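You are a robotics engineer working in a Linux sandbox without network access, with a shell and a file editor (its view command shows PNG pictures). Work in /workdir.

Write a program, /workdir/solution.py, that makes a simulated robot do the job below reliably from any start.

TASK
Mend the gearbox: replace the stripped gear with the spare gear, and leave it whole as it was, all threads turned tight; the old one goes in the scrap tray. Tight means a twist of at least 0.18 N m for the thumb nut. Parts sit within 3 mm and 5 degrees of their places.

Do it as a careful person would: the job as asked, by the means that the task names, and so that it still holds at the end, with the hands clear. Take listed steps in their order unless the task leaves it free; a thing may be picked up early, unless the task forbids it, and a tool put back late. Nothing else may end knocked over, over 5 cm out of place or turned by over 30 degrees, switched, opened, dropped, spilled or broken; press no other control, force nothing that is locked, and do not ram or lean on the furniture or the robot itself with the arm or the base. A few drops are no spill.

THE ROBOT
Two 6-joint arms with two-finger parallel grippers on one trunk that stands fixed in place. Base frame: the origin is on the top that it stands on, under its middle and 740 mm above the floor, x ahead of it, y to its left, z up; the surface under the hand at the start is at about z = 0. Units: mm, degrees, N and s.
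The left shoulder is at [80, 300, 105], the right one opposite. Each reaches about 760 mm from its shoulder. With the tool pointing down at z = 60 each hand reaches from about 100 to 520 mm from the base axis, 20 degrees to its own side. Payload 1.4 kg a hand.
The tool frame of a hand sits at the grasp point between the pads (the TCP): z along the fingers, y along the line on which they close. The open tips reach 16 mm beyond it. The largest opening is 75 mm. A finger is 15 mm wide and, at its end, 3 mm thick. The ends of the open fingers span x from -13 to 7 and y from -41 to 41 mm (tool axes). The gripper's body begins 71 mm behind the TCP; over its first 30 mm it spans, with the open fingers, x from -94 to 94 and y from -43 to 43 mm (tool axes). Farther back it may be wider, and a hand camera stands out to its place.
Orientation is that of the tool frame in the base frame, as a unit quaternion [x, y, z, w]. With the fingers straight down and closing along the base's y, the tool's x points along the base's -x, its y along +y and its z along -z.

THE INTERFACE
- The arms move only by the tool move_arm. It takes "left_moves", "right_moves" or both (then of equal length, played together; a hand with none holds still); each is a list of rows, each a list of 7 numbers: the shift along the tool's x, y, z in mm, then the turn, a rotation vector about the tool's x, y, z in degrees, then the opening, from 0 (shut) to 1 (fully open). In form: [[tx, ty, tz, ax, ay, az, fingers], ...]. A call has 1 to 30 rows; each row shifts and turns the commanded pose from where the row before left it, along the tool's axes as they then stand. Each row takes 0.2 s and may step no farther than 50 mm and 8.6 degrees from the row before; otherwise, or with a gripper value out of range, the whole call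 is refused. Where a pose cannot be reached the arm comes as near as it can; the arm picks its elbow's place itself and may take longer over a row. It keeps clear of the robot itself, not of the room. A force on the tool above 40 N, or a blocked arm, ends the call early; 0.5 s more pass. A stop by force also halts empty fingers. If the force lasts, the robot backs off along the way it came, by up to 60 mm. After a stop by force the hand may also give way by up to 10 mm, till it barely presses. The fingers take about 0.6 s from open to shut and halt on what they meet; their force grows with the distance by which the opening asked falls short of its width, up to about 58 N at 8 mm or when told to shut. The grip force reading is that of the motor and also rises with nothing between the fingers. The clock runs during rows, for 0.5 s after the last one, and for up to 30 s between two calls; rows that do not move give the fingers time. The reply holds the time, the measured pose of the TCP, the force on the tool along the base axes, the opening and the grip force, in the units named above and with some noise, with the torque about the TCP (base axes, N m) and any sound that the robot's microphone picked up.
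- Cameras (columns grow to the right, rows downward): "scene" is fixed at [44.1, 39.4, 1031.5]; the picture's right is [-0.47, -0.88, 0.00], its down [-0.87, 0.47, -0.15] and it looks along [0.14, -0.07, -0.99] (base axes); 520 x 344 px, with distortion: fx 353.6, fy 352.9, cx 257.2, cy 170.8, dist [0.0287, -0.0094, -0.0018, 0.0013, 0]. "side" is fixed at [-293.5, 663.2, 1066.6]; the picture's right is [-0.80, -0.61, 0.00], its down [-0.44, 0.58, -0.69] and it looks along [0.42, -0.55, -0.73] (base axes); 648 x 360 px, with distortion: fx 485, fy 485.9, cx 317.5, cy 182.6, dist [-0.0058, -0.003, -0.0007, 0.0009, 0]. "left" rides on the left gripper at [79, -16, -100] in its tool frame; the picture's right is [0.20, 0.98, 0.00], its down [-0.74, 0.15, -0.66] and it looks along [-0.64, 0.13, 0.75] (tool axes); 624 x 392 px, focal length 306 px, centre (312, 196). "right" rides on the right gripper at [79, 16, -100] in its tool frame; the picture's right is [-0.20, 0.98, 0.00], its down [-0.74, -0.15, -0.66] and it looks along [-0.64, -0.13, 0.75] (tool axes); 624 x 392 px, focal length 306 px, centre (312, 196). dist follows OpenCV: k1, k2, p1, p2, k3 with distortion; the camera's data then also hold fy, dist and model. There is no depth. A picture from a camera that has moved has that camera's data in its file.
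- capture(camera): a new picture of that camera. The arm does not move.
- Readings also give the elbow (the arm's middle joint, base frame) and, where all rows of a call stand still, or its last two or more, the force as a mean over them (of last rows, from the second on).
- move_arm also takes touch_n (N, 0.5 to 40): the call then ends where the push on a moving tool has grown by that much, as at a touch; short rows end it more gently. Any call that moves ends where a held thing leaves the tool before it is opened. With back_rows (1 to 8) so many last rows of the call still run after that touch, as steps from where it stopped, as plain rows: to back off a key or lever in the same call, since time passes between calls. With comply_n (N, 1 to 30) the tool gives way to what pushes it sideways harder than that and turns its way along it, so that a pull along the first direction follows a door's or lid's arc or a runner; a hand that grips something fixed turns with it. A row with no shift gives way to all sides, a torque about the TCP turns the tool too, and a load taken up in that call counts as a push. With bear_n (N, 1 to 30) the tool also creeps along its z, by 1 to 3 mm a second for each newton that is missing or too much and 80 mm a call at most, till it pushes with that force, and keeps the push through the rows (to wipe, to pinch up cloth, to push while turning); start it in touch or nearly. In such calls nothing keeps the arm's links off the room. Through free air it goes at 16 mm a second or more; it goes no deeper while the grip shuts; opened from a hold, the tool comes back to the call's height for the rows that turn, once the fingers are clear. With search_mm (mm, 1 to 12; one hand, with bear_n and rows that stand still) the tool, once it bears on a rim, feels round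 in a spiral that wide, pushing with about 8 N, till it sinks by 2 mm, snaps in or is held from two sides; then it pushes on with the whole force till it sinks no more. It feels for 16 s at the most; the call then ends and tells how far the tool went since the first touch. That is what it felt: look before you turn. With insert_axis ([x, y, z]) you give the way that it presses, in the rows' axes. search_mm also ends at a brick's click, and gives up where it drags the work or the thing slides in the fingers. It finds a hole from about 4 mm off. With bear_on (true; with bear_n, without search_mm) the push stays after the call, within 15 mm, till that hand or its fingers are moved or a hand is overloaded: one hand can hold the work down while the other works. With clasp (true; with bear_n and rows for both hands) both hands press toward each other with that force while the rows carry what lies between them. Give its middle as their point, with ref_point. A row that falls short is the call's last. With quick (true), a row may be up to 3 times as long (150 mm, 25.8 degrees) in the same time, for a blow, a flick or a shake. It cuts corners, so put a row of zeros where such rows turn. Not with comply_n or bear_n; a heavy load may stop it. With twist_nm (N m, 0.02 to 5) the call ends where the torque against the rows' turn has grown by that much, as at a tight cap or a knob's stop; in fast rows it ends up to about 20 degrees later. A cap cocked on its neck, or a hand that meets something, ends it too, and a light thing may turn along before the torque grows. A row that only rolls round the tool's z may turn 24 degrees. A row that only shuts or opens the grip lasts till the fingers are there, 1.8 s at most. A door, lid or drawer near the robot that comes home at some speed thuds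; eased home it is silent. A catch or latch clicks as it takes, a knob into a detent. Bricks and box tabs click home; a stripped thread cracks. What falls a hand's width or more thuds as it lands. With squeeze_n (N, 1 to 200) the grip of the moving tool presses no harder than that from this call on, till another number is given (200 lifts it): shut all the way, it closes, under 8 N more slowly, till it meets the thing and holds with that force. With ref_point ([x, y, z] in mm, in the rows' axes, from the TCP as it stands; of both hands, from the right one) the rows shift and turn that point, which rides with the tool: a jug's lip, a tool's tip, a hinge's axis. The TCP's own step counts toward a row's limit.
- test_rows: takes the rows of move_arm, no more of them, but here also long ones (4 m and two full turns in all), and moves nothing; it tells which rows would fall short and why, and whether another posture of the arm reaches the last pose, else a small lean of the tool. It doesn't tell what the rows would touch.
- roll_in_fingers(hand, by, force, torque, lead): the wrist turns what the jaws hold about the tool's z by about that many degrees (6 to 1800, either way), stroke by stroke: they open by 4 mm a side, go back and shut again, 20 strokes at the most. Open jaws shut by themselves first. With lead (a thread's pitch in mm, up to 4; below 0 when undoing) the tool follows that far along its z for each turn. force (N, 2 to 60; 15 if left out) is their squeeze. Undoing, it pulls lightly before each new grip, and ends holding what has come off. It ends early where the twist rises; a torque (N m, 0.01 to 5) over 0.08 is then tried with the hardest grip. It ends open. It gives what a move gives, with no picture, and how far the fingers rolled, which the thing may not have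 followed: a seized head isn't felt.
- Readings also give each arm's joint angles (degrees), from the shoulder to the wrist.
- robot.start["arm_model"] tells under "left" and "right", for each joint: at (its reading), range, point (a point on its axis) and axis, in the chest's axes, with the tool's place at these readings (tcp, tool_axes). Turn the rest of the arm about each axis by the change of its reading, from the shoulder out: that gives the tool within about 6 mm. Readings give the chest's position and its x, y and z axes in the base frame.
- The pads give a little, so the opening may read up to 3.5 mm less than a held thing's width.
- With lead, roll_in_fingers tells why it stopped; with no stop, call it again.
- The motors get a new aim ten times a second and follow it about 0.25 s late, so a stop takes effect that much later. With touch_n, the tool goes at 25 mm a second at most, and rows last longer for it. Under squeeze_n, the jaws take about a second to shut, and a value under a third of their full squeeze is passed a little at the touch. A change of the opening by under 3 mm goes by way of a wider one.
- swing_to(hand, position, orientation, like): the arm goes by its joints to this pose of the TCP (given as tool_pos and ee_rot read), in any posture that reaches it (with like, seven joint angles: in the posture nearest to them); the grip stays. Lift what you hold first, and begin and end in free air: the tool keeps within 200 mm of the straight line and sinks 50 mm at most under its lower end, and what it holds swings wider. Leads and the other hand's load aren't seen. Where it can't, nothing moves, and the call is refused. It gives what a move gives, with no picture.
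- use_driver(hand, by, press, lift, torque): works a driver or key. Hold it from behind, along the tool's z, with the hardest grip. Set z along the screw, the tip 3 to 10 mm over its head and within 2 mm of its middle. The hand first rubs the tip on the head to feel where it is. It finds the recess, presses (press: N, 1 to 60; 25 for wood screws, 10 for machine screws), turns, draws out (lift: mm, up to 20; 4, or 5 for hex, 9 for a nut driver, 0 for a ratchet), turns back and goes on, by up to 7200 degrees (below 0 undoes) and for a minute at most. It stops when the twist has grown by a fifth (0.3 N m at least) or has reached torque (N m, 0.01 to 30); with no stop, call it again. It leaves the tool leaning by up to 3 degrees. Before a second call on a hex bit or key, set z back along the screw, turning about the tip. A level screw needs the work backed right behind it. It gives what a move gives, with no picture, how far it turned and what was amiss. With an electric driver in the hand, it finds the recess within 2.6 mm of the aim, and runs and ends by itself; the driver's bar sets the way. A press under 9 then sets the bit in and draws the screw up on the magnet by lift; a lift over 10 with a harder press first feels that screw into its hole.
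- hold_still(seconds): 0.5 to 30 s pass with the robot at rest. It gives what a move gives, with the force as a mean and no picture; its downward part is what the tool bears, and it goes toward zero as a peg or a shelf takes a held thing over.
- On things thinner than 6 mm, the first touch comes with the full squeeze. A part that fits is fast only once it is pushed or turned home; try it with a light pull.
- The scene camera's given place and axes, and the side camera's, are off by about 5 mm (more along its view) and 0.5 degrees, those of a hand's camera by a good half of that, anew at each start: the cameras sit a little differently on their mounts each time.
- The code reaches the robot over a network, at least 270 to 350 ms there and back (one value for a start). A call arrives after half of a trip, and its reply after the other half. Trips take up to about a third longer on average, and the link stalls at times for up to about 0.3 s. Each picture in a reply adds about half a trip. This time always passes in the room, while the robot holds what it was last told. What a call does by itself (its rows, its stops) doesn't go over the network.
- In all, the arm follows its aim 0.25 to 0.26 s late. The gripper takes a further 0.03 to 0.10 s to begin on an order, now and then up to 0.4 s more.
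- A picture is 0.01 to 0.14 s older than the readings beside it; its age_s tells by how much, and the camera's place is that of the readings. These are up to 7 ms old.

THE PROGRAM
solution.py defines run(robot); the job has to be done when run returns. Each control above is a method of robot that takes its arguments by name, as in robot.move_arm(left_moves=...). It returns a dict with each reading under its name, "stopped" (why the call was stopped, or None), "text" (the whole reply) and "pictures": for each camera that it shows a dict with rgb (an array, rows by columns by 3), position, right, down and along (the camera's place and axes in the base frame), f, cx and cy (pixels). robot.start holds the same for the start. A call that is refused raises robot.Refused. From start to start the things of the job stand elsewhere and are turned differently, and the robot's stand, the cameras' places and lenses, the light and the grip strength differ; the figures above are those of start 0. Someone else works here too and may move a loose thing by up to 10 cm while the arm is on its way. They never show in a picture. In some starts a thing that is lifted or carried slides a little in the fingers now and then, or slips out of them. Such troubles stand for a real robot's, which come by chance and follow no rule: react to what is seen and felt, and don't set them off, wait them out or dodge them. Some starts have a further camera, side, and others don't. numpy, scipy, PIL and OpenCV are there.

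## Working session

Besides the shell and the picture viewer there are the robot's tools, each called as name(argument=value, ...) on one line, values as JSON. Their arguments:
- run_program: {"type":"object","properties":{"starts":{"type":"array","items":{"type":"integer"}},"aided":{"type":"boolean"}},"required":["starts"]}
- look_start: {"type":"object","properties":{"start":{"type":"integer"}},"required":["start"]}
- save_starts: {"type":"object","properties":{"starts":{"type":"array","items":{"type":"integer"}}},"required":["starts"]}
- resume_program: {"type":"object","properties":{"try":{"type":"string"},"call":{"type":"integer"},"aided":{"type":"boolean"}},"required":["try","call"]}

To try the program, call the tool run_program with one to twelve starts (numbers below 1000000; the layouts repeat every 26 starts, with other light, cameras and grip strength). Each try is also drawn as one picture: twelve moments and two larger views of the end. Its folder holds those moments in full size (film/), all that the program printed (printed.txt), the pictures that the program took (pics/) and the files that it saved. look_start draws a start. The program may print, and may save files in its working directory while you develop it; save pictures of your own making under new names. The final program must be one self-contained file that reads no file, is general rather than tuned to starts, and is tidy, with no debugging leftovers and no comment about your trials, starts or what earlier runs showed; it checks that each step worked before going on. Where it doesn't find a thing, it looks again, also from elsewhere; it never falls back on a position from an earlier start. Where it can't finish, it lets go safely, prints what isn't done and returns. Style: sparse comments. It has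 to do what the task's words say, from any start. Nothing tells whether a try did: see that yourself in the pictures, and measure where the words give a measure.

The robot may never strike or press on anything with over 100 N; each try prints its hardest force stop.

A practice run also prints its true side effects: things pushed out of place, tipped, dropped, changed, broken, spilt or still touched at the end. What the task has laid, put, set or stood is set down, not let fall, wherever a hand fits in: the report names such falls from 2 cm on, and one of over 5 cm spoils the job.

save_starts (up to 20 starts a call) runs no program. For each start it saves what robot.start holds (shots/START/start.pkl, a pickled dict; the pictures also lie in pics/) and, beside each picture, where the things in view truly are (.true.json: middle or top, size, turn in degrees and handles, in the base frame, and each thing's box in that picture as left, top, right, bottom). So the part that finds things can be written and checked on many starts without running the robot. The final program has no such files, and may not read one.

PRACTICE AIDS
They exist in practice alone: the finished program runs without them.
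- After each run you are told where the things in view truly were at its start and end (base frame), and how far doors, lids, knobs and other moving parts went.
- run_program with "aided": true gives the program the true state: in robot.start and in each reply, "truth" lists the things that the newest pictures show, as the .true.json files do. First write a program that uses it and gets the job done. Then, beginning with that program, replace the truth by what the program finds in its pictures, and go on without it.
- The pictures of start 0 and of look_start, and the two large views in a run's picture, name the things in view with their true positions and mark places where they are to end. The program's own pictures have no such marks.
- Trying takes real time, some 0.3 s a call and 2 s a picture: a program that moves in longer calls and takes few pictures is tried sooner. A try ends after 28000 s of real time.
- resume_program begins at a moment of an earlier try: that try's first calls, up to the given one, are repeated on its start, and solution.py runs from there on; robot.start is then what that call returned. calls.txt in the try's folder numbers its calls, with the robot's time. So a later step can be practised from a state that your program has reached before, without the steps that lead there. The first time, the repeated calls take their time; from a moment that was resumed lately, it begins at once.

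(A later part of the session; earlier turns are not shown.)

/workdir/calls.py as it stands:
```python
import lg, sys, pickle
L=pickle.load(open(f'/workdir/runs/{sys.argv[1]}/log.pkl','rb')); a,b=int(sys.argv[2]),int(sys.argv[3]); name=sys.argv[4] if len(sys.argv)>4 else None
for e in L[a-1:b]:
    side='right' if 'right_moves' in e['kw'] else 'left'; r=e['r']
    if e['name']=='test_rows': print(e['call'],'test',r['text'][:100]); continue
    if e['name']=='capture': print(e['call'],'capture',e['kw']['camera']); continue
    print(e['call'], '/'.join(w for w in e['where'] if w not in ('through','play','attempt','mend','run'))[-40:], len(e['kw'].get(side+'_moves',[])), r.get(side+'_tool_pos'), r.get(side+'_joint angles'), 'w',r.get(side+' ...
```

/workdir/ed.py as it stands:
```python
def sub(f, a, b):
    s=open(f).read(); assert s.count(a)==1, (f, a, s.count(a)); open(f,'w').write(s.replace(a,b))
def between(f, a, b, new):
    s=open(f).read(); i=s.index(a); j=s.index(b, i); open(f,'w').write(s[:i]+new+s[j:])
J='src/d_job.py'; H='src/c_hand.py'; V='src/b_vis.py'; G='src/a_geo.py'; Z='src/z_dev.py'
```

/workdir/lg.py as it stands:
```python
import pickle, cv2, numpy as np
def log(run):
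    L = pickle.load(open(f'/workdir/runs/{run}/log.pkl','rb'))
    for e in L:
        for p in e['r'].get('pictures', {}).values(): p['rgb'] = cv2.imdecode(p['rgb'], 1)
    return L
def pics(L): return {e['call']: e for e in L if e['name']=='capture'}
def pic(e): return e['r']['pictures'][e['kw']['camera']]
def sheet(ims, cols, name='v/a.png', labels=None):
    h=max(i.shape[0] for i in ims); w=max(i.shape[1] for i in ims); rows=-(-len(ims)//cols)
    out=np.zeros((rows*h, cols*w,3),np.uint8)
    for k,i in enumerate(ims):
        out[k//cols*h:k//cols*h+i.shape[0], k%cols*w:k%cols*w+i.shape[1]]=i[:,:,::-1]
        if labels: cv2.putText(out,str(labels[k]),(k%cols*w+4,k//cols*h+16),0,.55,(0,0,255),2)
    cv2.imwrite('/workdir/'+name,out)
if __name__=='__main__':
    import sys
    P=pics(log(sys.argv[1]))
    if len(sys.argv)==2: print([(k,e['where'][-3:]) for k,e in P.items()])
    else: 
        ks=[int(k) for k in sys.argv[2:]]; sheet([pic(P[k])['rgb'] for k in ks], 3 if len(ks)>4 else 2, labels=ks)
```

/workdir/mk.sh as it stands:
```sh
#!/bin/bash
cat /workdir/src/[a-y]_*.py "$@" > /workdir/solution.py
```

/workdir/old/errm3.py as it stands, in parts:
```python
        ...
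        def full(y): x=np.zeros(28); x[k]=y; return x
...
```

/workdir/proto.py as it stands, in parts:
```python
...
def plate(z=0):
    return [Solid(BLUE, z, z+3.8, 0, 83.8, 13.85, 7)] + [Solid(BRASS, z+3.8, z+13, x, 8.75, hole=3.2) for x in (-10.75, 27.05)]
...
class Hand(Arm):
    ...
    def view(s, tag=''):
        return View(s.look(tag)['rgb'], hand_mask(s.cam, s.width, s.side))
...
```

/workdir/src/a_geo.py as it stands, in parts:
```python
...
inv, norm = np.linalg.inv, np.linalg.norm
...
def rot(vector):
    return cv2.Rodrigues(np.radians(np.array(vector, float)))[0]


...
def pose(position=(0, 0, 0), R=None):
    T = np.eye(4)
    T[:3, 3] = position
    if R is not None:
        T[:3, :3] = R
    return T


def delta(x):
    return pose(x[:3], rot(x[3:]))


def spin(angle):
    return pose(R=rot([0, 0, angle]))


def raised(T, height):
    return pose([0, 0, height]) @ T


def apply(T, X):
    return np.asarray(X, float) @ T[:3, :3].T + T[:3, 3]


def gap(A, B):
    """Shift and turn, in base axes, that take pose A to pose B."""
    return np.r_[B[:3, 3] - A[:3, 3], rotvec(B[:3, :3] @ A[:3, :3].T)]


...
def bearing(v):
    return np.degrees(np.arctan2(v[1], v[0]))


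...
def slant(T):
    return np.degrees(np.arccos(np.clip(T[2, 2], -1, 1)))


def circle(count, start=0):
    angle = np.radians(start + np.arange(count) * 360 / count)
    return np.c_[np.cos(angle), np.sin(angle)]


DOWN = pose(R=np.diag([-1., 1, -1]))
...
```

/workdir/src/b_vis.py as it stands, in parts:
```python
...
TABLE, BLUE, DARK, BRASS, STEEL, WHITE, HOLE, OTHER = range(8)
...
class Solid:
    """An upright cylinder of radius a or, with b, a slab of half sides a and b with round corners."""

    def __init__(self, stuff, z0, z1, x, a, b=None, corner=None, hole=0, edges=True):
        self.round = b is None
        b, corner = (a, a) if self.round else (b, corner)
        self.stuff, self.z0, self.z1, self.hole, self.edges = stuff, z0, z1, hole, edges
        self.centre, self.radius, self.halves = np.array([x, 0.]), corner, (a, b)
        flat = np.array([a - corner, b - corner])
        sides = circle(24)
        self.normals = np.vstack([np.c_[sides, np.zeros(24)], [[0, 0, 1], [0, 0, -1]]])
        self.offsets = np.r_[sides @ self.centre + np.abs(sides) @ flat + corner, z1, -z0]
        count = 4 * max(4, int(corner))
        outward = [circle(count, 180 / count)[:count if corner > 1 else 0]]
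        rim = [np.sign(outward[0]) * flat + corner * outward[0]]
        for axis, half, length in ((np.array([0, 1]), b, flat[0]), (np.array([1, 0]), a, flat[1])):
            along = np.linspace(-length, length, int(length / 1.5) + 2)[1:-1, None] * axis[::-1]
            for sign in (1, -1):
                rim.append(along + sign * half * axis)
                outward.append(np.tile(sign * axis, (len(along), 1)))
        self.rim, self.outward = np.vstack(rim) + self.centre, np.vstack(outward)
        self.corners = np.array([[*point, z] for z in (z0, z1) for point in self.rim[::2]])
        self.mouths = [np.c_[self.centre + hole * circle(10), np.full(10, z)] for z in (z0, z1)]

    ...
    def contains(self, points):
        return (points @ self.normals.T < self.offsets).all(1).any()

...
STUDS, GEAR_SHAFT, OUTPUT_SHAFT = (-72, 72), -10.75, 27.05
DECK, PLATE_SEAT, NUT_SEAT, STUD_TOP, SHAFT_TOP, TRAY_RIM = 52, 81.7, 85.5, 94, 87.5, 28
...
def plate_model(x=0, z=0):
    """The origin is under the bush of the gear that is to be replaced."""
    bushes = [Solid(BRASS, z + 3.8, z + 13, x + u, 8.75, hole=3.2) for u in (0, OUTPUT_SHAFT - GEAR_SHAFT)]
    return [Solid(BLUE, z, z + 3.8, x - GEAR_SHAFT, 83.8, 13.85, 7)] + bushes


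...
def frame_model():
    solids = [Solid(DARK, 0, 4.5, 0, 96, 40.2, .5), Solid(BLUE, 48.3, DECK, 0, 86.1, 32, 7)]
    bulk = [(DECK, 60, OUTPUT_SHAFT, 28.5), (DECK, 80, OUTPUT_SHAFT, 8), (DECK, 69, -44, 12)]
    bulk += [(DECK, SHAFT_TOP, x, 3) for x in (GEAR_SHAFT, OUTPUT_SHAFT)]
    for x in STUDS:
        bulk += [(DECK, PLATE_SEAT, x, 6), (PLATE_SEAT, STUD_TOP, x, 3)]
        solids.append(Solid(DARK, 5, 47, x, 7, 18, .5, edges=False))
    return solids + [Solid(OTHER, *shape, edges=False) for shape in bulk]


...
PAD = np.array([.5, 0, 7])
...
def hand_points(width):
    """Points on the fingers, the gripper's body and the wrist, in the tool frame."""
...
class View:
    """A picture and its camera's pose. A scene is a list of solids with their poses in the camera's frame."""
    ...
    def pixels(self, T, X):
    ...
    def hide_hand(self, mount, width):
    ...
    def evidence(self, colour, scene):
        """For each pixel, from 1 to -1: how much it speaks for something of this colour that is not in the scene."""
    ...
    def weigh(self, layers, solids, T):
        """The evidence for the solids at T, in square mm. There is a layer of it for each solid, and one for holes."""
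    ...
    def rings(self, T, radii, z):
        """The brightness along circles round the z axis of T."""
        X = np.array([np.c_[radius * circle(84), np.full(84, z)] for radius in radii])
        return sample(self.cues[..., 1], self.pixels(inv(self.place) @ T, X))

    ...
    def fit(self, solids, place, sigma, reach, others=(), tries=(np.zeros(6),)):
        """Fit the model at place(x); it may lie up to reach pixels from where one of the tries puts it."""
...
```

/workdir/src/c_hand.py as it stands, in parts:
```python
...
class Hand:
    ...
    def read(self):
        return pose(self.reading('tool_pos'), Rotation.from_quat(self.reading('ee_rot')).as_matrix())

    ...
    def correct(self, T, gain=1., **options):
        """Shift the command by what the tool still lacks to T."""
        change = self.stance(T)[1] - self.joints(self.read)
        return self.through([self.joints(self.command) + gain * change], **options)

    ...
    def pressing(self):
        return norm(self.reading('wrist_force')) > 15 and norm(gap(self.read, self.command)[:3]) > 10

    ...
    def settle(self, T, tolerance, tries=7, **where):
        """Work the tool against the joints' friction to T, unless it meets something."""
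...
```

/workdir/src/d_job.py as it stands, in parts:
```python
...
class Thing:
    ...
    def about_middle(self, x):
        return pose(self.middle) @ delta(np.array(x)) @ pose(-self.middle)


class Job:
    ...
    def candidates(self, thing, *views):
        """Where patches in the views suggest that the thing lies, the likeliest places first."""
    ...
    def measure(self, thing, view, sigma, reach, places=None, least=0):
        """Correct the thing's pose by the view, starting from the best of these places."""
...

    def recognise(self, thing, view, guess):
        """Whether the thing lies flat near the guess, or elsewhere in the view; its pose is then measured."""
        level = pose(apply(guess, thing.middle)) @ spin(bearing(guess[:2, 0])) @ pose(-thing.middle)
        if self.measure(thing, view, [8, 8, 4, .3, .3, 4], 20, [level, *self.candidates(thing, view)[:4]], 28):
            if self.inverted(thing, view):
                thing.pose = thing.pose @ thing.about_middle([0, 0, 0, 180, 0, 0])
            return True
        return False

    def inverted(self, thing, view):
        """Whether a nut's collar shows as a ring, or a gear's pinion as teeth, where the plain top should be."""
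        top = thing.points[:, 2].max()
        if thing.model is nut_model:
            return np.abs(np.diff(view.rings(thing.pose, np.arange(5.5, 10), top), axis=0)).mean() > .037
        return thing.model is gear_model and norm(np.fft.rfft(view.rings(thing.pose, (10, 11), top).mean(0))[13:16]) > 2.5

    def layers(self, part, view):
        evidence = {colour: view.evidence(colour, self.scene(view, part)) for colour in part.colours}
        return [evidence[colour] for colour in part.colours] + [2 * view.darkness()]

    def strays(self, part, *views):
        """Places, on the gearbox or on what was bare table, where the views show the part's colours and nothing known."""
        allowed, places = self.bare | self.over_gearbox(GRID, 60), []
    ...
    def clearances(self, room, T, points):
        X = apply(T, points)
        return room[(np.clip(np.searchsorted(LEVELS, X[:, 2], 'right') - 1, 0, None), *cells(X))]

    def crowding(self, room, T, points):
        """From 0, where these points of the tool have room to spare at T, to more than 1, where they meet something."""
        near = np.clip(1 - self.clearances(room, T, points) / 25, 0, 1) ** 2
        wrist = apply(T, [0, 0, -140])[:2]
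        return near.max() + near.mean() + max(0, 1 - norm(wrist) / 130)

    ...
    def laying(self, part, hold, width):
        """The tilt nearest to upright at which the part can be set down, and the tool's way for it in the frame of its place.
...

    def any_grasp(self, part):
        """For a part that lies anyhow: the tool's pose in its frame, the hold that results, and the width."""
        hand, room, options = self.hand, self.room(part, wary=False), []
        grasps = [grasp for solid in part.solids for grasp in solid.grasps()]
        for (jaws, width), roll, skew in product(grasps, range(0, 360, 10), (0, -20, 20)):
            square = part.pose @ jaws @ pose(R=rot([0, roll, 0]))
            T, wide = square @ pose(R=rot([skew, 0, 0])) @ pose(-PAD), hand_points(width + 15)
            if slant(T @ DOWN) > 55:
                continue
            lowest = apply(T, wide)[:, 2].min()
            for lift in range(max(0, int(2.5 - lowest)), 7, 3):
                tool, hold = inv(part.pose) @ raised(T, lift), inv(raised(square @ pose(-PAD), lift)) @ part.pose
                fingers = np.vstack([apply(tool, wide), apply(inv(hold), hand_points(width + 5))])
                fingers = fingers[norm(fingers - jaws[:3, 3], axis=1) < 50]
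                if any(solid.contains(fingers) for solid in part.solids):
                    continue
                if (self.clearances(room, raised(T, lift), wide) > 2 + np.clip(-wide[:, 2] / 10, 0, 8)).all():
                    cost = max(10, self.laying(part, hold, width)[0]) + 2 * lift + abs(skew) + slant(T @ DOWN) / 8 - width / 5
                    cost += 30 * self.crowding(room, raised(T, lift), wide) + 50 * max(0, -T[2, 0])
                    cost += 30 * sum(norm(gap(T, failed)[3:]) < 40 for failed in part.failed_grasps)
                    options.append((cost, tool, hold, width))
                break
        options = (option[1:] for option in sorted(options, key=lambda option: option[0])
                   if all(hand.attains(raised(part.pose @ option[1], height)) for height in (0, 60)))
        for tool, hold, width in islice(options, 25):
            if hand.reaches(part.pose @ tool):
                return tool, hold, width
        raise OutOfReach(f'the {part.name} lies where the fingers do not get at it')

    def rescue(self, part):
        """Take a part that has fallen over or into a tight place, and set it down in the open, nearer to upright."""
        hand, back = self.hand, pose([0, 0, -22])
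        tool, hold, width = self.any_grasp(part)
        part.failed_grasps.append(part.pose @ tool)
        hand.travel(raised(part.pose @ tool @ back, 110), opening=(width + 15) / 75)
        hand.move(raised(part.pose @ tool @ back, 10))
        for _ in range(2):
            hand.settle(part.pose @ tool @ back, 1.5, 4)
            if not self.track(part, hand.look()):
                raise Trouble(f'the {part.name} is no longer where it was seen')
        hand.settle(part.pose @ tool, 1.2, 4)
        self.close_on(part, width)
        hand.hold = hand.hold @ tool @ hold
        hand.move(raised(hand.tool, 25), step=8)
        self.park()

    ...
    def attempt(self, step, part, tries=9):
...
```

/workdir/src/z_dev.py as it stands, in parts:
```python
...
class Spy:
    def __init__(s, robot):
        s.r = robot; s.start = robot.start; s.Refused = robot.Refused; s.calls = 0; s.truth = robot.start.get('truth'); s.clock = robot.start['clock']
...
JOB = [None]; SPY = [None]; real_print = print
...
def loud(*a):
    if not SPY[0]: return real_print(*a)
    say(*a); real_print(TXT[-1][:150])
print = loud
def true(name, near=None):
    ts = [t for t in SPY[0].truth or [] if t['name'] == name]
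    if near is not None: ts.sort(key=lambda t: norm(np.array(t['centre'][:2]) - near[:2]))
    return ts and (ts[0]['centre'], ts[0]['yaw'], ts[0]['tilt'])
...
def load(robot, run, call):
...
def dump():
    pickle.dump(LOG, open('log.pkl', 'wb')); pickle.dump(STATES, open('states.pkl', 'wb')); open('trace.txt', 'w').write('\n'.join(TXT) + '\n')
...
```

```bash
cd /workdir && python calls.py 027_start9 464 520 plate | cut -c1-250 | tail -32
```

```text
472 capture left
473 cycles/fetch/take_up/settle/correct/move 2 [234.0, 224.4, 35.4] [28.7, -3.9, 0.0, 129.6, 55.5, 91.7, -16.4] w 31.9 0.0 [3.0, -1.3, 16.2] 0.02 ([222.0, 213.0, 7.0], -132.0, 0)
474 cycles/fetch/take_up/settle/correct/move 2 [233.1, 225.6, 34.3] [28.4, -3.9, 0.0, 129.9, 55.4, 91.5, -16.5] w 31.9 0.1 [2.4, -1.9, 24.8] 0.07 ([222.0, 213.0, 7.0], -132.0, 0)
475 cycles/fetch/take_up/settle/correct/move 2 [231.7, 226.2, 31.8] [28.1, -3.9, 0.0, 130.5, 54.9, 91.2, -16.4] w 32.1 0.0 [2.9, -3.1, 34.6] 0.03 ([222.0, 213.0, 7.0], -132.0, 0)
476 cycles/fetch/take_up/settle/correct/move 1 [228.1, 227.3, 37.0] [28.3, -4.5, 0.0, 129.9, 56.8, 91.1, -16.5] w 32.1 0.1 [-0.1, 0.5, 1.9] 0.0 ([222.0, 213.0, 7.0], -132.0, 0)
477 capture left
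478 cycles/fetch/take_up/settle/correct/move 2 [232.0, 225.3, 26.6] [28.5, -4.0, 0.0, 131.7, 53.0, 91.4, -16.3] w 32.1 0.1 [2.3, -0.7, 11.3] 0.01 ([222.0, 213.0, 7.0], -132.0, 0)
479 cycles/fetch/take_up/settle/correct/move 1 [231.9, 225.3, 26.5] [28.7, -4.9, 0.0, 132.5, 52.3, 91.6, -16.3] w 32.1 0.0 [0.7, 0.1, 14.0] 0.05 ([222.0, 213.0, 7.0], -132.0, 0)
480 cycles/fetch/take_up/settle/correct/move 1 [231.9, 225.6, 26.3] [28.7, -4.7, 0.0, 132.3, 52.4, 91.7, -16.2] w 31.8 0.1 [0.2, -0.6, 17.2] 0.07 ([222.0, 213.0, 7.0], -132.0, 0)
481 cycles/fetch/take_up/settle/correct/move 1 [231.6, 225.5, 26.1] [28.7, -4.6, 0.0, 132.4, 52.4, 91.7, -16.2] w 31.8 0.1 [2.1, -1.3, 22.7] 0.03 ([222.0, 213.0, 7.0], -132.0, 0)
482 cycles/fetch/take_up/settle/correct/move 1 [230.3, 226.1, 24.6] [28.8, -4.3, 0.0, 132.5, 52.5, 91.7, -16.1] w 31.8 0.0 [1.6, -0.5, 25.0] 0.02 ([222.0, 213.0, 7.0], -132.0, 0)
483 cycles/fetch/take_up/settle/correct/move 1 [229.3, 226.6, 23.8] [28.7, -4.2, 0.0, 132.6, 52.5, 91.6, -16.3] w 31.8 0.1 [5.5, -0.1, 27.6] -0.02 ([222.0, 213.0, 7.0], -132.0, 0)
484 cycles/fetch/take_up/settle/correct/move 1 [228.9, 227.4, 22.8] [28.4, -4.1, 0.0, 132.8, 52.4, 91.4, -16.4] w 31.8 0.0 [-0.3, -1.4, 27.6] 0.13 ([222.0, 213.0, 7.0], -132.0, 0)
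485 /cycles/fetch/take_up/close_on/grip/move 1 [228.3, 226.5, 18.3] [28.6, -3.5, 0.0, 133.4, 51.3, 91.4, -15.8] w 16.8 38.8 [1.9, -0.7, 23.1] 0.08 ([218.0, 214.0, 7.0], -134.0, 0)
486 /<module>/cycles/fetch/take_up/move/move 6 [230.5, 226.9, 36.3] [28.6, -5.1, 0.0, 130.4, 55.7, 91.7, -16.2] w 16.8 38.8 [3.5, -1.3, -1.6] -0.01 ([219.0, 215.0, 22.0], -135.0, 0)
487 capture left
488 e/<module>/cycles/carry/follow/move/move 14 [294.2, 105.3, 116.4] [41.5, 17.1, 0.0, 86.9, 76.4, 92.2, -3.7] w 0.0 11.0 [1.2, -0.4, -0.3] -0.07 ([253.0, 148.0, 7.0], -141.0, 180)
489 e/<module>/cycles/carry/follow/move/move 0 [294.2, 105.2, 116.4] [41.5, 17.1, 0.0, 86.9, 76.4, 92.2, -3.7] w 0.0 11.4 [0.8, -0.4, -0.8] -0.03 ([253.0, 148.0, 7.0], -141.0, 180)
490 e/<module>/cycles/carry/follow/move/move 0 [294.2, 105.2, 116.4] [41.5, 17.1, 0.0, 86.9, 76.4, 92.2, -3.7] w 0.0 11.2 [0.1, 0.5, -0.1] -0.03 ([253.0, 148.0, 7.0], -141.0, 180)
491 capture scene
492 main/_run_code/<module>/cycles/grip/move 1 [294.4, 104.8, 116.4] [41.5, 17.1, 0.0, 86.9, 76.3, 92.2, -3.7] w 40.1 0.1 [-0.1, -1.4, 0.0] -0.02 ([253.0, 148.0, 7.0], -141.0, 180)
493 main/_run_code/<module>/cycles/move/move 1 [294.8, 105.3, 140.4] [41.4, 17.3, 0.0, 81.3, 81.6, 92.2, -3.8] w 40.1 0.1 [-4.5, 4.8, -4.1] 0.01 ([253.0, 148.0, 7.0], -141.0, 180)
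494 cles/pictures_of/travel/follow/move/move 14 [250.8, 142.1, 131.6] [50.3, -1.6, 0.0, 105.1, 78.2, 91.6, -70.4] w 74.9 0.1 [4.0, -4.4, 2.4] 0.09 ([253.0, 148.0, 7.0], -141.0, 180)
495 capture left
496 cles/pictures_of/travel/follow/move/move 16 [248.8, 145.1, 133.5] [40.7, 4.4, 0.0, 98.3, 78.3, 91.6, -0.8] w 74.9 0.1 [-0.1, -0.1, 0.9] -0.05 ([253.0, 148.0, 7.0], -141.0, 180)
497 capture left
498 cles/pictures_of/travel/follow/move/move 16 [242.9, 144.2, 127.9] [31.6, -3.0, 0.0, 106.7, 77.8, 91.7, 70.5] w 74.9 0.1 [2.9, -2.1, 1.3] 0.01 ([253.0, 148.0, 7.0], -141.0, 180)
499 capture left
500 _of/rest/draw_in/travel/follow/move/move 16 [159.8, 215.4, 140.4] [42.2, -20.3, 0.0, 117.9, 83.4, 91.8, 1.2] w 74.9 0.0 [2.3, -0.7, 0.8] 0.03 ([253.0, 148.0, 7.0], -141.0, 180)
501 pictures_of/rest/travel/follow/move/move 24 [95.0, 404.5, 140.1] [-68.5, -24.4, 0.0, 120.6, 85.5, 91.6, -1.3] w 74.9 0.1 [1.1, 0.8, 1.1] 0.03 ([253.0, 148.0, 7.0], -141.0, 180)
502 capture scene
503 capture side
```

```bash
cd /workdir && cat >> src/z_dev.py <<'E'
def revive(robot, run, call):
    """State at an arbitrary call: the last saved one, with the commands since replayed."""
    first = max(s for s in pickle.load(open(f'/workdir/runs/{run}/states.pkl', 'rb')) if s <= call); job = load(robot, run, first)
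    for e in pickle.load(open(f'/workdir/runs/{run}/log.pkl', 'rb'))[first:call]:
        if 'parts' in e:
            for p, (T, f) in zip(job.things, e['parts']): p.pose, p.fitted = T, f
        for h in job.hands:
            if e['name'] == 'move_arm' and h.side + '_moves' in e['kw']:
                h.reply = e['r']
                for row in e['kw'][h.side + '_moves']: h.command = h.command @ delta(np.array(row[:6])); h.opening = row[6]
                if e['r']['stopped']: h.command = h.read
    return job
E
cat > src/zz_t.py <<'E'


def run(robot):
    robot = SPY[0] = Spy(robot); job = JOB[0] = revive(robot, '027_start9', 503)
    job.hand.held = None; job.plate.pose = None
    try:
        job.attempt(job.remove, job.plate); loud('end', true('bearing plate'))
    except Trouble as t: loud(t)
    finally: dump()
E
./mk.sh src/z_dev.py src/zz_t.py
```

```text
(no output)
```

resume_program(try="027_start9", call=503, aided=true)

```text
start 9: the program ran to its end; ended at 938 s after 44 calls; force stops 2, the hardest at 44 N; side effects: none; picture: runs/029_start9/film.png
truly, at the start (base frame, mm): motor pinion middle [309.0, 125.0, 61.0], turned -135.0 degrees; output gear middle [259.0, 75.0, 66.0], turned -135.0 degrees; spare gear middle [400.0, 180.0, 14.0], turned -44.0 degrees; bearing plate middle [278.0, 94.0, 87.0], turned -135.0 degrees; thumb nut middle [329.0, 145.0, 92.0], turned -135.0 degrees; thumb nut middle [227.0, 43.0, 92.0], turned -135.0 degrees; stripped gear middle [285.0, 102.0, 66.0], turned -135.0 degrees; scrap top [469.0, 311.0, 4.0], turned -148.0 degrees; scrap tray middle [469.0, 311.0, 14.0], turned -148.0 degrees; box of circlips middle [292.0, -415.0, 37.0], turned -137.0 degrees; gearbox leaflet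 middle [516.0, -29.0, 133.0], turned -154.0 degrees; box of motor brushes middle [202.0, -517.0, 37.0], turned -132.0 degrees
truly, at the end (base frame, mm): motor pinion middle [309.0, 125.0, 61.0], turned -135.0 degrees; output gear middle [259.0, 75.0, 66.0], turned -135.0 degrees; spare gear middle [182.0, 236.0, 14.0], turned -107.0 degrees; bearing plate middle [253.0, 146.0, 7.0], turned -123.0 degrees; thumb nut middle [343.0, 231.0, 12.0], turned 144.0 degrees; thumb nut middle [174.0, 25.0, 7.0], turned -17.0 degrees; stripped gear middle [469.0, 311.0, 18.0], turned -90.0 degrees; scrap top [469.0, 311.0, 4.0], turned -148.0 degrees; box of motor brushes middle [202.0, -517.0, 37.0], turned -132.0 degrees; box of circlips middle [292.0, -415.0, 37.0], turned -137.0 degrees; scrap tray middle [469.0, 311.0, 14.0], turned -148.0 degrees; gearbox leaflet middle [516.0, -29.0, 133.0], turned -154.0 degrees
[25 900s]   !! ['stopped in row 1 (left hand): the force on the tool passed its limit at 40 N (the readings are from after the stop); the commanded po
[28 904s] no grip on the bearing plate; trying again
[44 933s] end ([253.0, 146.0, 7.0], -123.0, 180)
```

```bash
cd /workdir && cat runs/029_start9/trace.txt | cut -c1-230; python calls.py 029_start9 1 44 plate | cut -c1-250 | sed -n 10,30p; python lg.py 029_start9
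```

```text
[0 854s] == remove bearing plate
[0 854s] == find bearing plate
[4 861s] measure bearing plate False 0.00 0 None
[10 875s] make_out bearing plate True [252.62 150.82] [262.59 154.86  11.97] 177 ([253.0, 148.0, 7.0], -141.0, 180)
[11 875s] measure bearing plate False 0.49 102 [-2.38  1.13  3.31  0.    0.02 -0.21] [254.1  148.31  14.03] tilt 177.0 ([253.0, 148.0, 7.0], -141.0, 180)
[11 875s] == rescue bearing plate
[13 875s] any_grasp w 28 lean 37 cam 0.5 heading -98 [-59.69   0.15  -1.1 ] [ 86.91   0.76 143.39  33.73 127.96 -62.85]
[19 894s] settle 1.03 [ 0.24 -0.35 -0.2   0.15  0.    0.23]
[20 894s] track True [261.46 151.99  11.6 ] ([253.0, 148.0, 7.0], -141.0, 180)
[21 896s] settle 0.81 [ 0.35 -0.49 -0.41  0.4  -0.17  0.28]
[22 896s] track True [261.46 151.99  11.6 ] ([253.0, 148.0, 7.0], -141.0, 180)
[25 900s]   !! ['stopped in row 1 (left hand): the force on the tool passed its limit at 40 N (the readings are from after the stop); the commanded pose is now the measured one']
[26 901s] settle 7.45 [ 0.35 -0.49 -0.41  0.4  -0.17  0.28]
[28 904s] no grip on the bearing plate; trying again
[28 904s] == recover bearing plate
[32 912s] sight 0.85 93 [-0.32  0.89  0.22 -0.04 -0.01 -0.01]
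[32 912s] measure bearing plate False 0.23 42 [ 0.06 -0.16 -2.95 -0.02 -0.13  0.06] [295.77 109.55  81.7 ] tilt 0.0 ([253.0, 146.0, 7.0], -123.0, 180)
[34 916s] sight 0.74 114 [ 0.83 -0.18  0.18 -0.01 -0.19  0.09]
[34 916s] measure bearing plate False 0.03 4 [-0.01  0.    0.25  0.01  0.13 -0.07] [295.77 109.55  81.7 ] tilt 0.0 ([253.0, 146.0, 7.0], -123.0, 180)
[34 916s] == remove bearing plate
[34 916s] == find bearing plate
[36 919s] measure bearing plate False 0.00 0 None [252.98 145.43  13.66] tilt 177.0 ([253.0, 146.0, 7.0], -123.0, 180)
[42 933s] make_out bearing plate True [270.75 172.05] [265.21 155.81  11.79] 176 ([253.0, 146.0, 7.0], -123.0, 180)
[43 933s] measure bearing plate True 0.62 128 [ 3.97 -1.36  2.22  0.   -0.    0.07] [267.59 162.32  12.11] tilt 0.0 ([253.0, 146.0, 7.0], -123.0, 180)
[44 933s] approach [267.59 162.32] (np.float64(1.2091180702120141), -30)
[44 933s] end ([253.0, 146.0, 7.0], -123.0, 180)
10 capture left
11 capture left
12 test left hand would fall short: row 7, 8 (row 7: the arm would meet the robot's body; short by 6.0 mm an
13 test every row is in reach
14 move/set_right/rescue/travel/follow/move 30 [193.1, 105.8, 135.6] [72.1, -8.0, 0.0, 111.4, 77.3, 98.2, -81.3] w 43.1 0.0 [3.6, -4.5, 2.3] 0.02 ([253.0, 148.0, 7.0], -141.0, 180)
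15 move/set_right/rescue/travel/follow/move 5 [193.4, 101.5, 145.3] [90.1, -10.8, 0.0, 123.4, 67.0, 128.8, -59.2] w 43.1 0.0 [-2.7, -2.8, 2.3] 0.03 ([253.0, 148.0, 7.0], -141.0, 180)
16 de/<module>/remove/set_right/rescue/move 4 [192.8, 102.3, 47.4] [90.2, -2.4, 0.0, 140.2, 41.6, 128.8, -59.0] w 43.1 0.1 [0.9, 2.0, 1.5] -0.03 ([253.0, 148.0, 7.0], -141.0, 180)
17 >/remove/set_right/rescue/settle/correct 1 [192.9, 105.5, 41.3] [90.1, -1.6, 0.0, 141.0, 40.8, 128.5, -59.1] w 43.1 0.0 [-1.9, -1.5, 1.7] 0.06 ([253.0, 148.0, 7.0], -141.0, 180)
18 >/remove/set_right/rescue/settle/correct 1 [191.4, 106.8, 40.5] [90.1, -1.5, 0.0, 140.9, 41.3, 128.0, -58.7] w 43.1 0.1 [0.4, 2.8, -0.1] -0.06 ([253.0, 148.0, 7.0], -141.0, 180)
19 >/remove/set_right/rescue/settle/correct 1 [192.3, 105.2, 40.8] [90.0, -1.5, 0.0, 140.8, 40.9, 128.1, -58.7] w 43.1 0.2 [-1.9, -0.7, 2.3] 0.05 ([253.0, 148.0, 7.0], -141.0, 180)
20 capture left
21 >/remove/set_right/rescue/settle/correct 1 [190.3, 102.9, 41.6] [90.4, -1.1, 0.0, 140.2, 41.3, 128.1, -58.3] w 43.1 0.0 [1.6, 1.2, 0.9] 0.01 ([253.0, 148.0, 7.0], -141.0, 180)
22 capture left
23 >/remove/set_right/rescue/settle/correct 3 [198.0, 97.6, 29.7] [88.6, 0.9, 0.0, 141.6, 35.9, 127.9, -62.3] w 42.9 0.7 [-5.1, 1.2, 3.8] 0.01 ([253.0, 148.0, 7.0], -141.0, 180)
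24 >/remove/set_right/rescue/settle/correct 1 [199.8, 97.5, 29.5] [88.1, 0.6, 0.0, 141.9, 35.2, 127.9, -62.6] w 42.9 0.7 [-12.3, -2.8, 12.5] 0.2 ([253.0, 148.0, 7.0], -141.0, 180)
25 >/remove/set_right/rescue/settle/correct 1 [200.0, 99.4, 30.5] [88.2, 0.4, 0.0, 141.9, 35.7, 128.1, -62.6] w 43.1 0.0 [-1.5, 0.2, 0.9] -0.01 ([253.0, 148.0, 7.0], -141.0, 180)
26 remove/set_right/rescue/settle/go_toward 1 [198.5, 97.7, 30.8] [88.4, 0.3, 0.0, 141.8, 35.7, 128.0, -62.4] w 43.1 0.0 [1.3, 3.8, -0.7] -0.04 ([253.0, 148.0, 7.0], -141.0, 180)
27 e>/remove/set_right/rescue/close_on/grip 1 [199.9, 95.8, 32.5] [88.2, 0.2, 0.0, 141.5, 35.4, 128.2, -62.3] w 0.0 44.5 [0.3, 2.2, -0.4] -0.01 ([253.0, 146.0, 8.0], -126.0, 178)
28 e>/remove/set_right/rescue/close_on/grip 1 [199.5, 95.5, 32.2] [88.3, 0.2, 0.0, 141.7, 35.2, 128.2, -62.3] w 43.1 0.1 [0.7, -1.5, -0.2] -0.01 ([253.0, 146.0, 7.0], -123.0, 180)
29 _as_main/_run_code/<module>/recover/grip 1 [199.9, 96.1, 31.5] [88.1, 0.3, 0.0, 141.6, 35.2, 128.1, -62.3] w 32.8 0.1 [-1.3, -1.7, -3.5] 0.01 ([253.0, 146.0, 7.0], -123.0, 180)
30 ain/_run_code/<module>/recover/go_toward 3 [199.2, 93.4, 56.3] [88.3, -3.6, 0.0, 138.4, 41.5, 128.0, -62.2] w 32.8 0.0 [1.1, -1.2, -1.3] -0.06 ([253.0, 146.0, 7.0], -123.0, 180)
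[(1, ['find', 'guesses', 'overviews']), (2, ['find', 'guesses', 'overviews']), (4, ['set_right', 'find', 'look']), (6, ['find', 'make_out', 'look']), (8, ['find', 'make_out', 'look']), (10, ['find', 'make_out', 'look']), (11, ['set_right', 'find', 'look']), (20, ['set_right', 'rescue', 'look']), (22, ['set_right', 'rescue', 'look']), (32, ['on_pin', 'sight', 'look']), (34, ['on_pin', 'sight', 'look']), (36, ['set_right', 'find', 'look']), (38, ['find', 'make_out', 'look']), (40, ['find', 'make_out', 'look']), (42, ['find', 'make_out', 'look']), (43, ['set_right', 'find', 'look'])]
```

```bash
cd /workdir && python lg.py 029_start9 6 11 20 22 40 43
```

```text
(no output)
```

View /workdir/v/a.png

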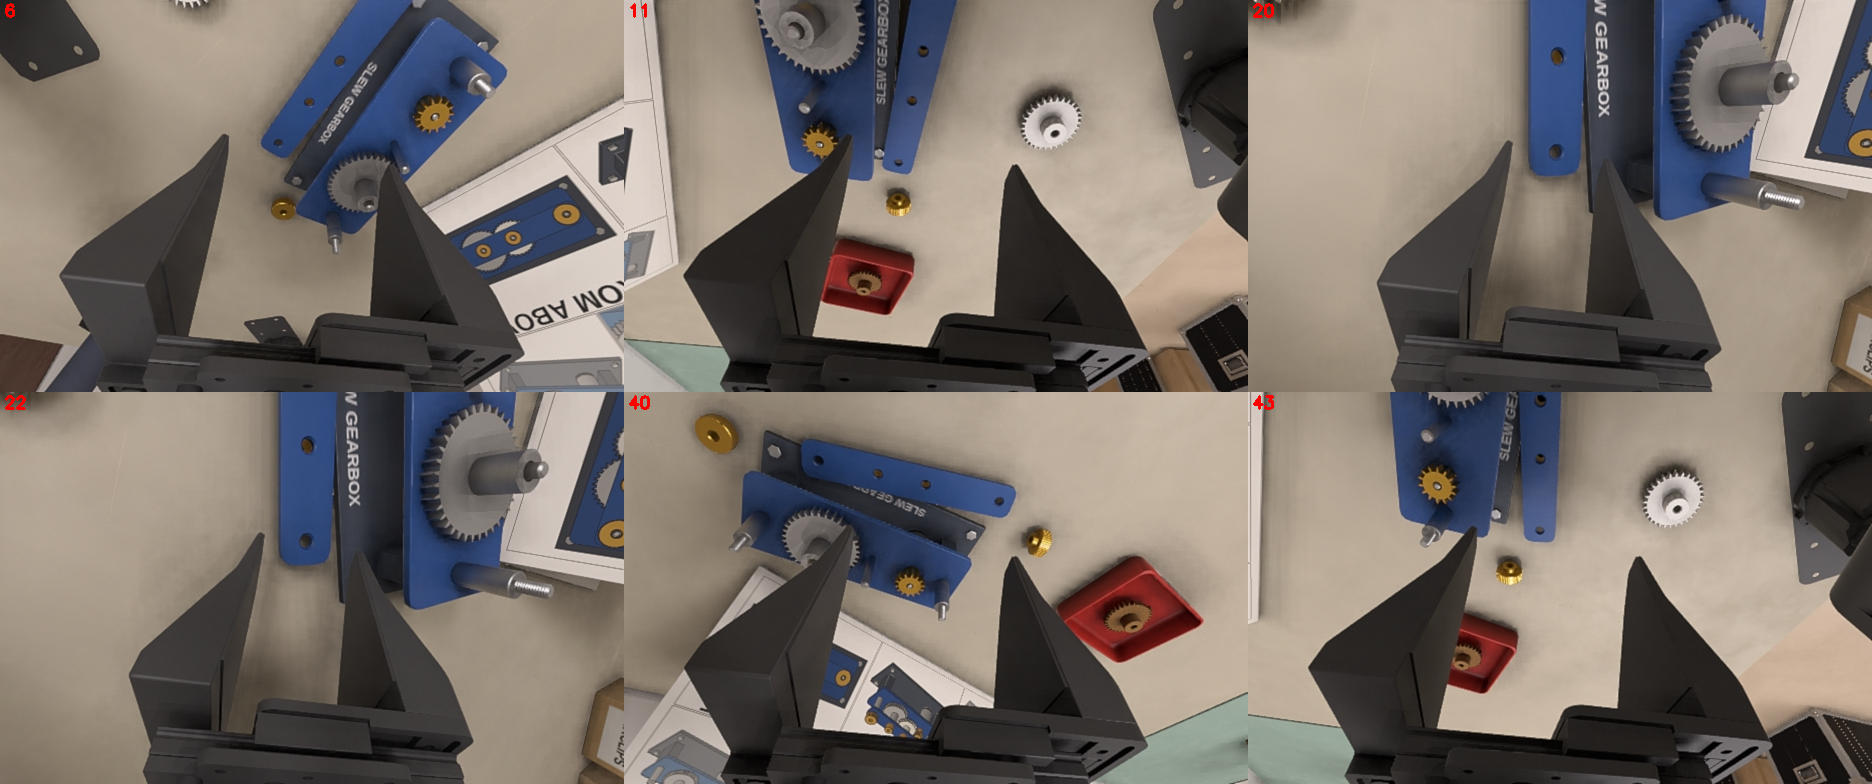

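```bash
cd /workdir && cat > t27.py <<'E'
import sys, pickle, zlib, numpy as np, cv2, lg
src=''.join(open(f).read() for f in sorted(glob.glob('src/[a-y]_*.py')))+open('src/z_dev.py').read() if (glob:=__import__('glob')) else 0
exec(src)
P=lg.pics(lg.log('028_start4')); ims=[]
for k in (732,751):
    e=P[k]; v=View(lg.pic(e), e['tool']@e['mount'], e['table'])
    m=v.fit(frame_model()+plate_model(GEAR_SHAFT,PLATE_SEAT), lambda x: inv(v.place)@e['box']@delta(x), [10,10,10,3,3,3], 20); T=inv(v.place)@e['box']@delta(m.x); print(m.share,m.count)
    im=cv2.resize(lg.pic(e)['rgb'],None,fx=3,fy=3)
    for x,y in product((-88,88),(-32,32)):
        for z in (4.5,8.5):
            for p in v.pixels(T,np.c_[5*circle(12)+[x,y],np.full(12,z)]): cv2.circle(im,tuple(np.int32((p+.5)*3)),1,(255,0,0),-1)
    ims.append(im[:700,1000:1700] if k==732 else im[:700,200:900])
lg.sheet(ims,2)
E
python t27.py
```

```text
0.8363636363636363 92
0.8823529411764706 75
```

View /workdir/v/a.png

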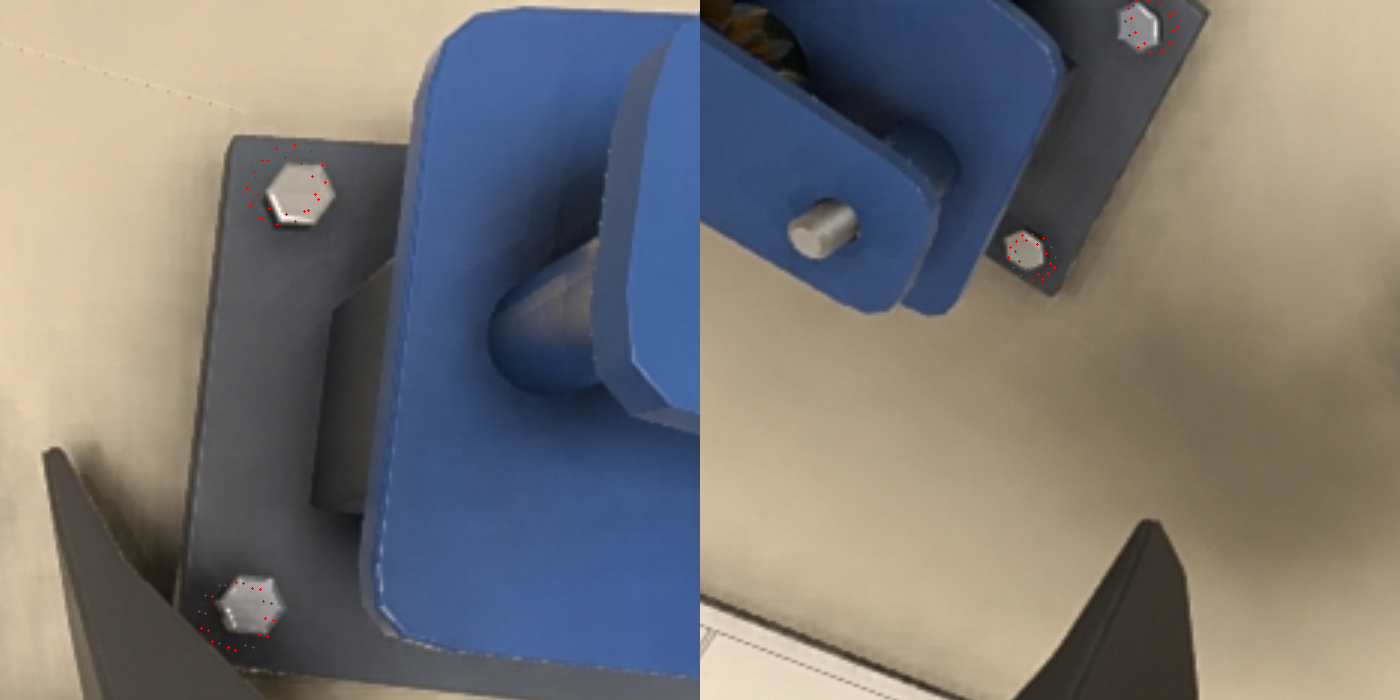

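```bash
cd /workdir && python - <<'E'
from ed import *
sub(V, "def __init__(self, stuff, z0, z1, x, a, b=None, corner=None, hole=0, edges=True):", "def __init__(self, stuff, z0, z1, x, a, b=None, corner=None, hole=0, edges=True, y=0.):")
sub(V, "np.array([x, 0.]), corner", "np.array([x, y]), corner")
sub(V, '''    return solids + [Solid(OTHER, *shape, edges=False) for shape in bulk]''', '''    bolts = [Solid(OTHER, 4.5, 8.5, x, 5, edges=False, y=y) for x in (-86.5, 86.5) for y in (-31, 31)]
    return solids + bolts + [Solid(OTHER, *shape, edges=False) for shape in bulk]''')
sub(H, "norm(gap(self.read, self.command)[:3]) > 10", "norm(gap(self.read, self.command)[:3]) > 5")
between(J, "    def recognise(self", "    def layers(self", '''    def recognise(self, thing, view, guess):
        """Whether the thing lies flat near the guess, or elsewhere in the view; its pose is then measured."""
        level = pose(apply(guess, thing.middle)) @ spin(bearing(guess[:2, 0])) @ pose(-thing.middle)
        before = thing.pose
        if not self.measure(thing, view, [8, 8, 4, .3, .3, 4], 20, [level, *self.candidates(thing, view)[:4]], 28):
            return False
        if self.inverted(thing, view):
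            thing.pose = before if thing is self.plate else thing.pose @ thing.about_middle([0, 0, 0, 180, 0, 0])
            return thing is not self.plate
        return True

    def inverted(self, thing, view):
        """Whether the plate's bushes are missing, a nut's collar shows as a ring, or a gear's pinion as teeth."""
        top = thing.points[:, 2].max()
        if thing is self.plate:
            brass = [view.evidence('brass', [])] * 3
            return view.weigh(brass, thing.solids[1:], inv(view.place) @ thing.pose) < 0
        if thing.model is nut_model:
            return np.abs(np.diff(view.rings(thing.pose, np.arange(5.5, 10), top), axis=0)).mean() > .037
        return thing.model is gear_model and norm(np.fft.rfft(view.rings(thing.pose, (10, 11), top).mean(0))[13:16]) > 2.5

''')
between(J, "    def any_grasp(self", "        options = (option[1:]", '''    def any_grasp(self, part):
        """For a part that lies anyhow: the tool's pose in its frame, the hold that results, and the width."""
        hand, room, options = self.hand, self.room(part, wary=False), []
        grasps = [grasp for solid in part.solids for grasp in solid.grasps()]
        for (jaws, width), roll, skew, lift in product(grasps, range(0, 360, 10), (0, -20, 20), (0, 3, 6)):
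            square, wide = raised(part.pose @ jaws @ pose(R=rot([0, roll, 0])), lift), hand_points(width + 15)
            T = square @ pose(R=rot([skew, 0, 0])) @ pose(-PAD)
            if slant(T @ DOWN) > 55 or apply(T, wide)[:, 2].min() < 1:
                continue
            tool, hold = inv(part.pose) @ T, pose(PAD) @ inv(square) @ part.pose
            fingers = np.vstack([apply(tool, wide), apply(inv(hold), hand_points(width + 5))])
            fingers = fingers[norm(fingers - jaws[:3, 3], axis=1) < 50]
            clear = (self.clearances(room, T, wide) > 2 + np.clip(-wide[:, 2] / 10, 0, 8)).all()
            if clear and not any(solid.contains(fingers) for solid in part.solids):
                cost = max(10, self.laying(part, hold, width)[0]) + 2 * lift + abs(skew) + slant(T @ DOWN) / 8 - width / 5
                cost += 250 * self.crowding(room, T, wide) ** 3 + 50 * max(0, -T[2, 0])
                cost += 30 * sum(norm(gap(T, failed)[3:]) < 40 for failed in part.failed_grasps)
                options.append((cost, tool, hold, width))
''')
sub(J, '''        hand.settle(part.pose @ tool, 1.2, 4)
''', '''        hand.correct(part.pose @ tool, step=4)
        hand.settle(part.pose @ tool, 1.2, 3)
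''')
E
python t26.py 2>&1 | cut -c1-150 | grep -E "grasp|fingers|room"
cat > t28.py <<'E'
import sys, pickle, zlib, numpy as np, cv2, lg, glob
exec(''.join(open(f).read() for f in sorted(glob.glob('src/[a-y]_*.py')))+open('src/z_dev.py').read())
out=[]
for run in ['029_start9']+[f'028_start{i}' for i in range(6)]:
    st=pickle.load(open(f'runs/{run}/states.pkl','rb')); job=load(None,run,min(st))
    for k,e in lg.pics(lg.log(run)).items():
        if e['where'][-2:]==['find','look'] and 'parts' in e:
            for p,(T,f) in zip(job.things,e['parts']): p.pose,p.fitted=T,f
            p=job.plate
            if p.fitted or p.pose is None: continue
            v=View(lg.pic(e), e['tool']@e['mount'], e['table']); v.hide_hand(e['mount'],e['width'])
            level = pose(apply(p.pose, p.middle)) @ spin(bearing(p.pose[:2, 0])) @ pose(-p.middle)
            if job.measure(p, v, [8, 8, 4, .3, .3, 4], 20, [level], 28): out.append((run[-6:],k,round(v.weigh([v.evidence('brass',[])]*3,p.solids[1:],inv(v.place)@p.pose))))
print(out)
E
python t28.py
```

```text
  grasp w 25 lean 7 cam 0.1 heading 61 q [ 64.97  30.23  90.82  61.83  91.44 -48.41] pad [-1.61  2.51  9.89] -> tilt 46 lean 44 n 1 1.0s
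  grasp w 25 lean 39 cam 0.6 heading -86 q [ 90.5   52.53  68.28  69.15 126.74 -59.44] pad [-0.    0.    9.55] -> tilt 96 lean 44 n 1 2.2s
  grasp w 14 lean 37 cam 0.6 heading 131 q [-15.32   1.9  143.26  19.4   59.69 111.06] pad [ 0.8   1.65 -2.96] -> tilt 113 lean 47 n 1 1.2s
  grasp w 46 lean 22 cam 0.4 heading -28 q [13.54 31.4  91.44 70.81 77.6  18.39] pad [ 0. -0. 13.] -> tilt 33 lean 47 n 1 1.6s
  grasp w 25 lean 2 cam 0.0 heading 64 q [14.32 28.25 89.81 58.58 90.79 60.73] pad [-0.88  2.87  9.55] -> tilt 46 lean 44 n 1 1.2s
  grasp w 25 lean 15 cam -0.0 heading 15 q [-2.58 37.48 79.93 61.82 75.31  4.87] pad [-0.    3.    9.55] -> tilt 46 lean 44 n 1 1.1s
  grasp w 46 lean 3 cam 0.0 heading 39 q [ 40.67  40.95  72.49  67.94  94.66 -36.6 ] pad [-0.  0. 13.] -> tilt 0 lean 0 n 1 1.8s
  grasp w 28 lean 10 cam 0.2 heading -128 q [ 23.76  -1.51 116.3   67.24  82.26 111.85] pad [52.65 -0.    1.9 ] -> tilt 3 lean 7 n 1 2.4s
  grasp w 25 lean 21 cam 0.4 heading 58 q [-0.86 29.61 99.25 67.32 76.43 41.47] pad [ 0.   -0.    9.55] -> tilt 27 lean 43 n 1 0.9s
  grasp w 46 lean 14 cam 0.0 heading -115 q [  42.9   -40.2   155.43   52.59   89.93 -100.24] pad [-0.38  0.62 15.91] -> tilt 0 lean 0 n 1 1.8s
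  grasp w 28 lean 38 cam 0.5 heading -99 q [ 87.86   1.55 143.31  33.95 129.6  -61.59] pad [81.09 -0.38 -4.09] -> tilt 70 lean 80 n 11 1.1s
[('start9', 43, -582), ('start0', 230, 30), ('start0', 259, 476), ('start1', 315, 321), ('start1', 387, 290), ('start1', 398, 287), ('start1', 412, 281), ('start1', 426, 274), ('start1', 437, 286), ('start1', 451, 269), ('start2', 253, 161), ('start2', 307, -554), ('start3', 212, 0), ('start3', 241, 249), ('start3', 283, 430), ('start4', 226, 202), ('start4', 263, 0), ('start4', 291, 0), ('start4', 322, -499), ('start4', 387, 428), ('start4', 441, 490), ('start4', 474, 369), ('start4', 516, 243), ('start4', 550, 495), ('start5', 288, 417)]
```

```bash
cd /workdir && cat > t28.py <<'E'
import sys, pickle, zlib, numpy as np, cv2, lg, glob
exec(''.join(open(f).read() for f in sorted(glob.glob('src/[a-y]_*.py')))+open('src/z_dev.py').read())
ims=[]
for run,k in [('028_start2',307),('028_start4',322),('028_start0',230),('028_start3',212),('028_start4',263),('028_start2',253)]:
    st=pickle.load(open(f'runs/{run}/states.pkl','rb')); job=load(None,run,min(st))
    e=lg.pics(lg.log(run))[k]
    for p,(T,f) in zip(job.things,e['parts']): p.pose,p.fitted=T,f
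    p=job.plate
    v=View(lg.pic(e), e['tool']@e['mount'], e['table']); v.hide_hand(e['mount'],e['width'])
    level = pose(apply(p.pose, p.middle)) @ spin(bearing(p.pose[:2, 0])) @ pose(-p.middle)
    m=job.measure(p, v, [8, 8, 4, .3, .3, 4], 20, [level], 28); print(m.share,m.count,m.x)
    im=lg.pic(e)['rgb'].copy()
    for q in v.pixels(inv(v.place)@p.pose,p.points): cv2.circle(im,tuple(np.int32(q)),0,(255,0,0),-1)
    ims.append(im)
lg.sheet(ims,3)
E
python t28.py
```

```text
0.9627906976744186 207 [-0.58  0.44  0.6  -0.   -0.09  0.01]
0.8820960698689956 202 [ 1.75  0.88 -1.17 -0.03 -0.05 -0.24]
0.6422018348623854 140 [ 0.88 -0.61 -7.33  0.02  0.01  0.48]
1.0 35 [ 0.1   0.67 -0.6  -0.01 -0.01  0.11]
1.0 31 [ 2.11  0.41  0.36 -0.   -0.   -0.46]
0.9738562091503268 149 [-0.76  1.12  1.59  0.04  0.02  0.05]
```

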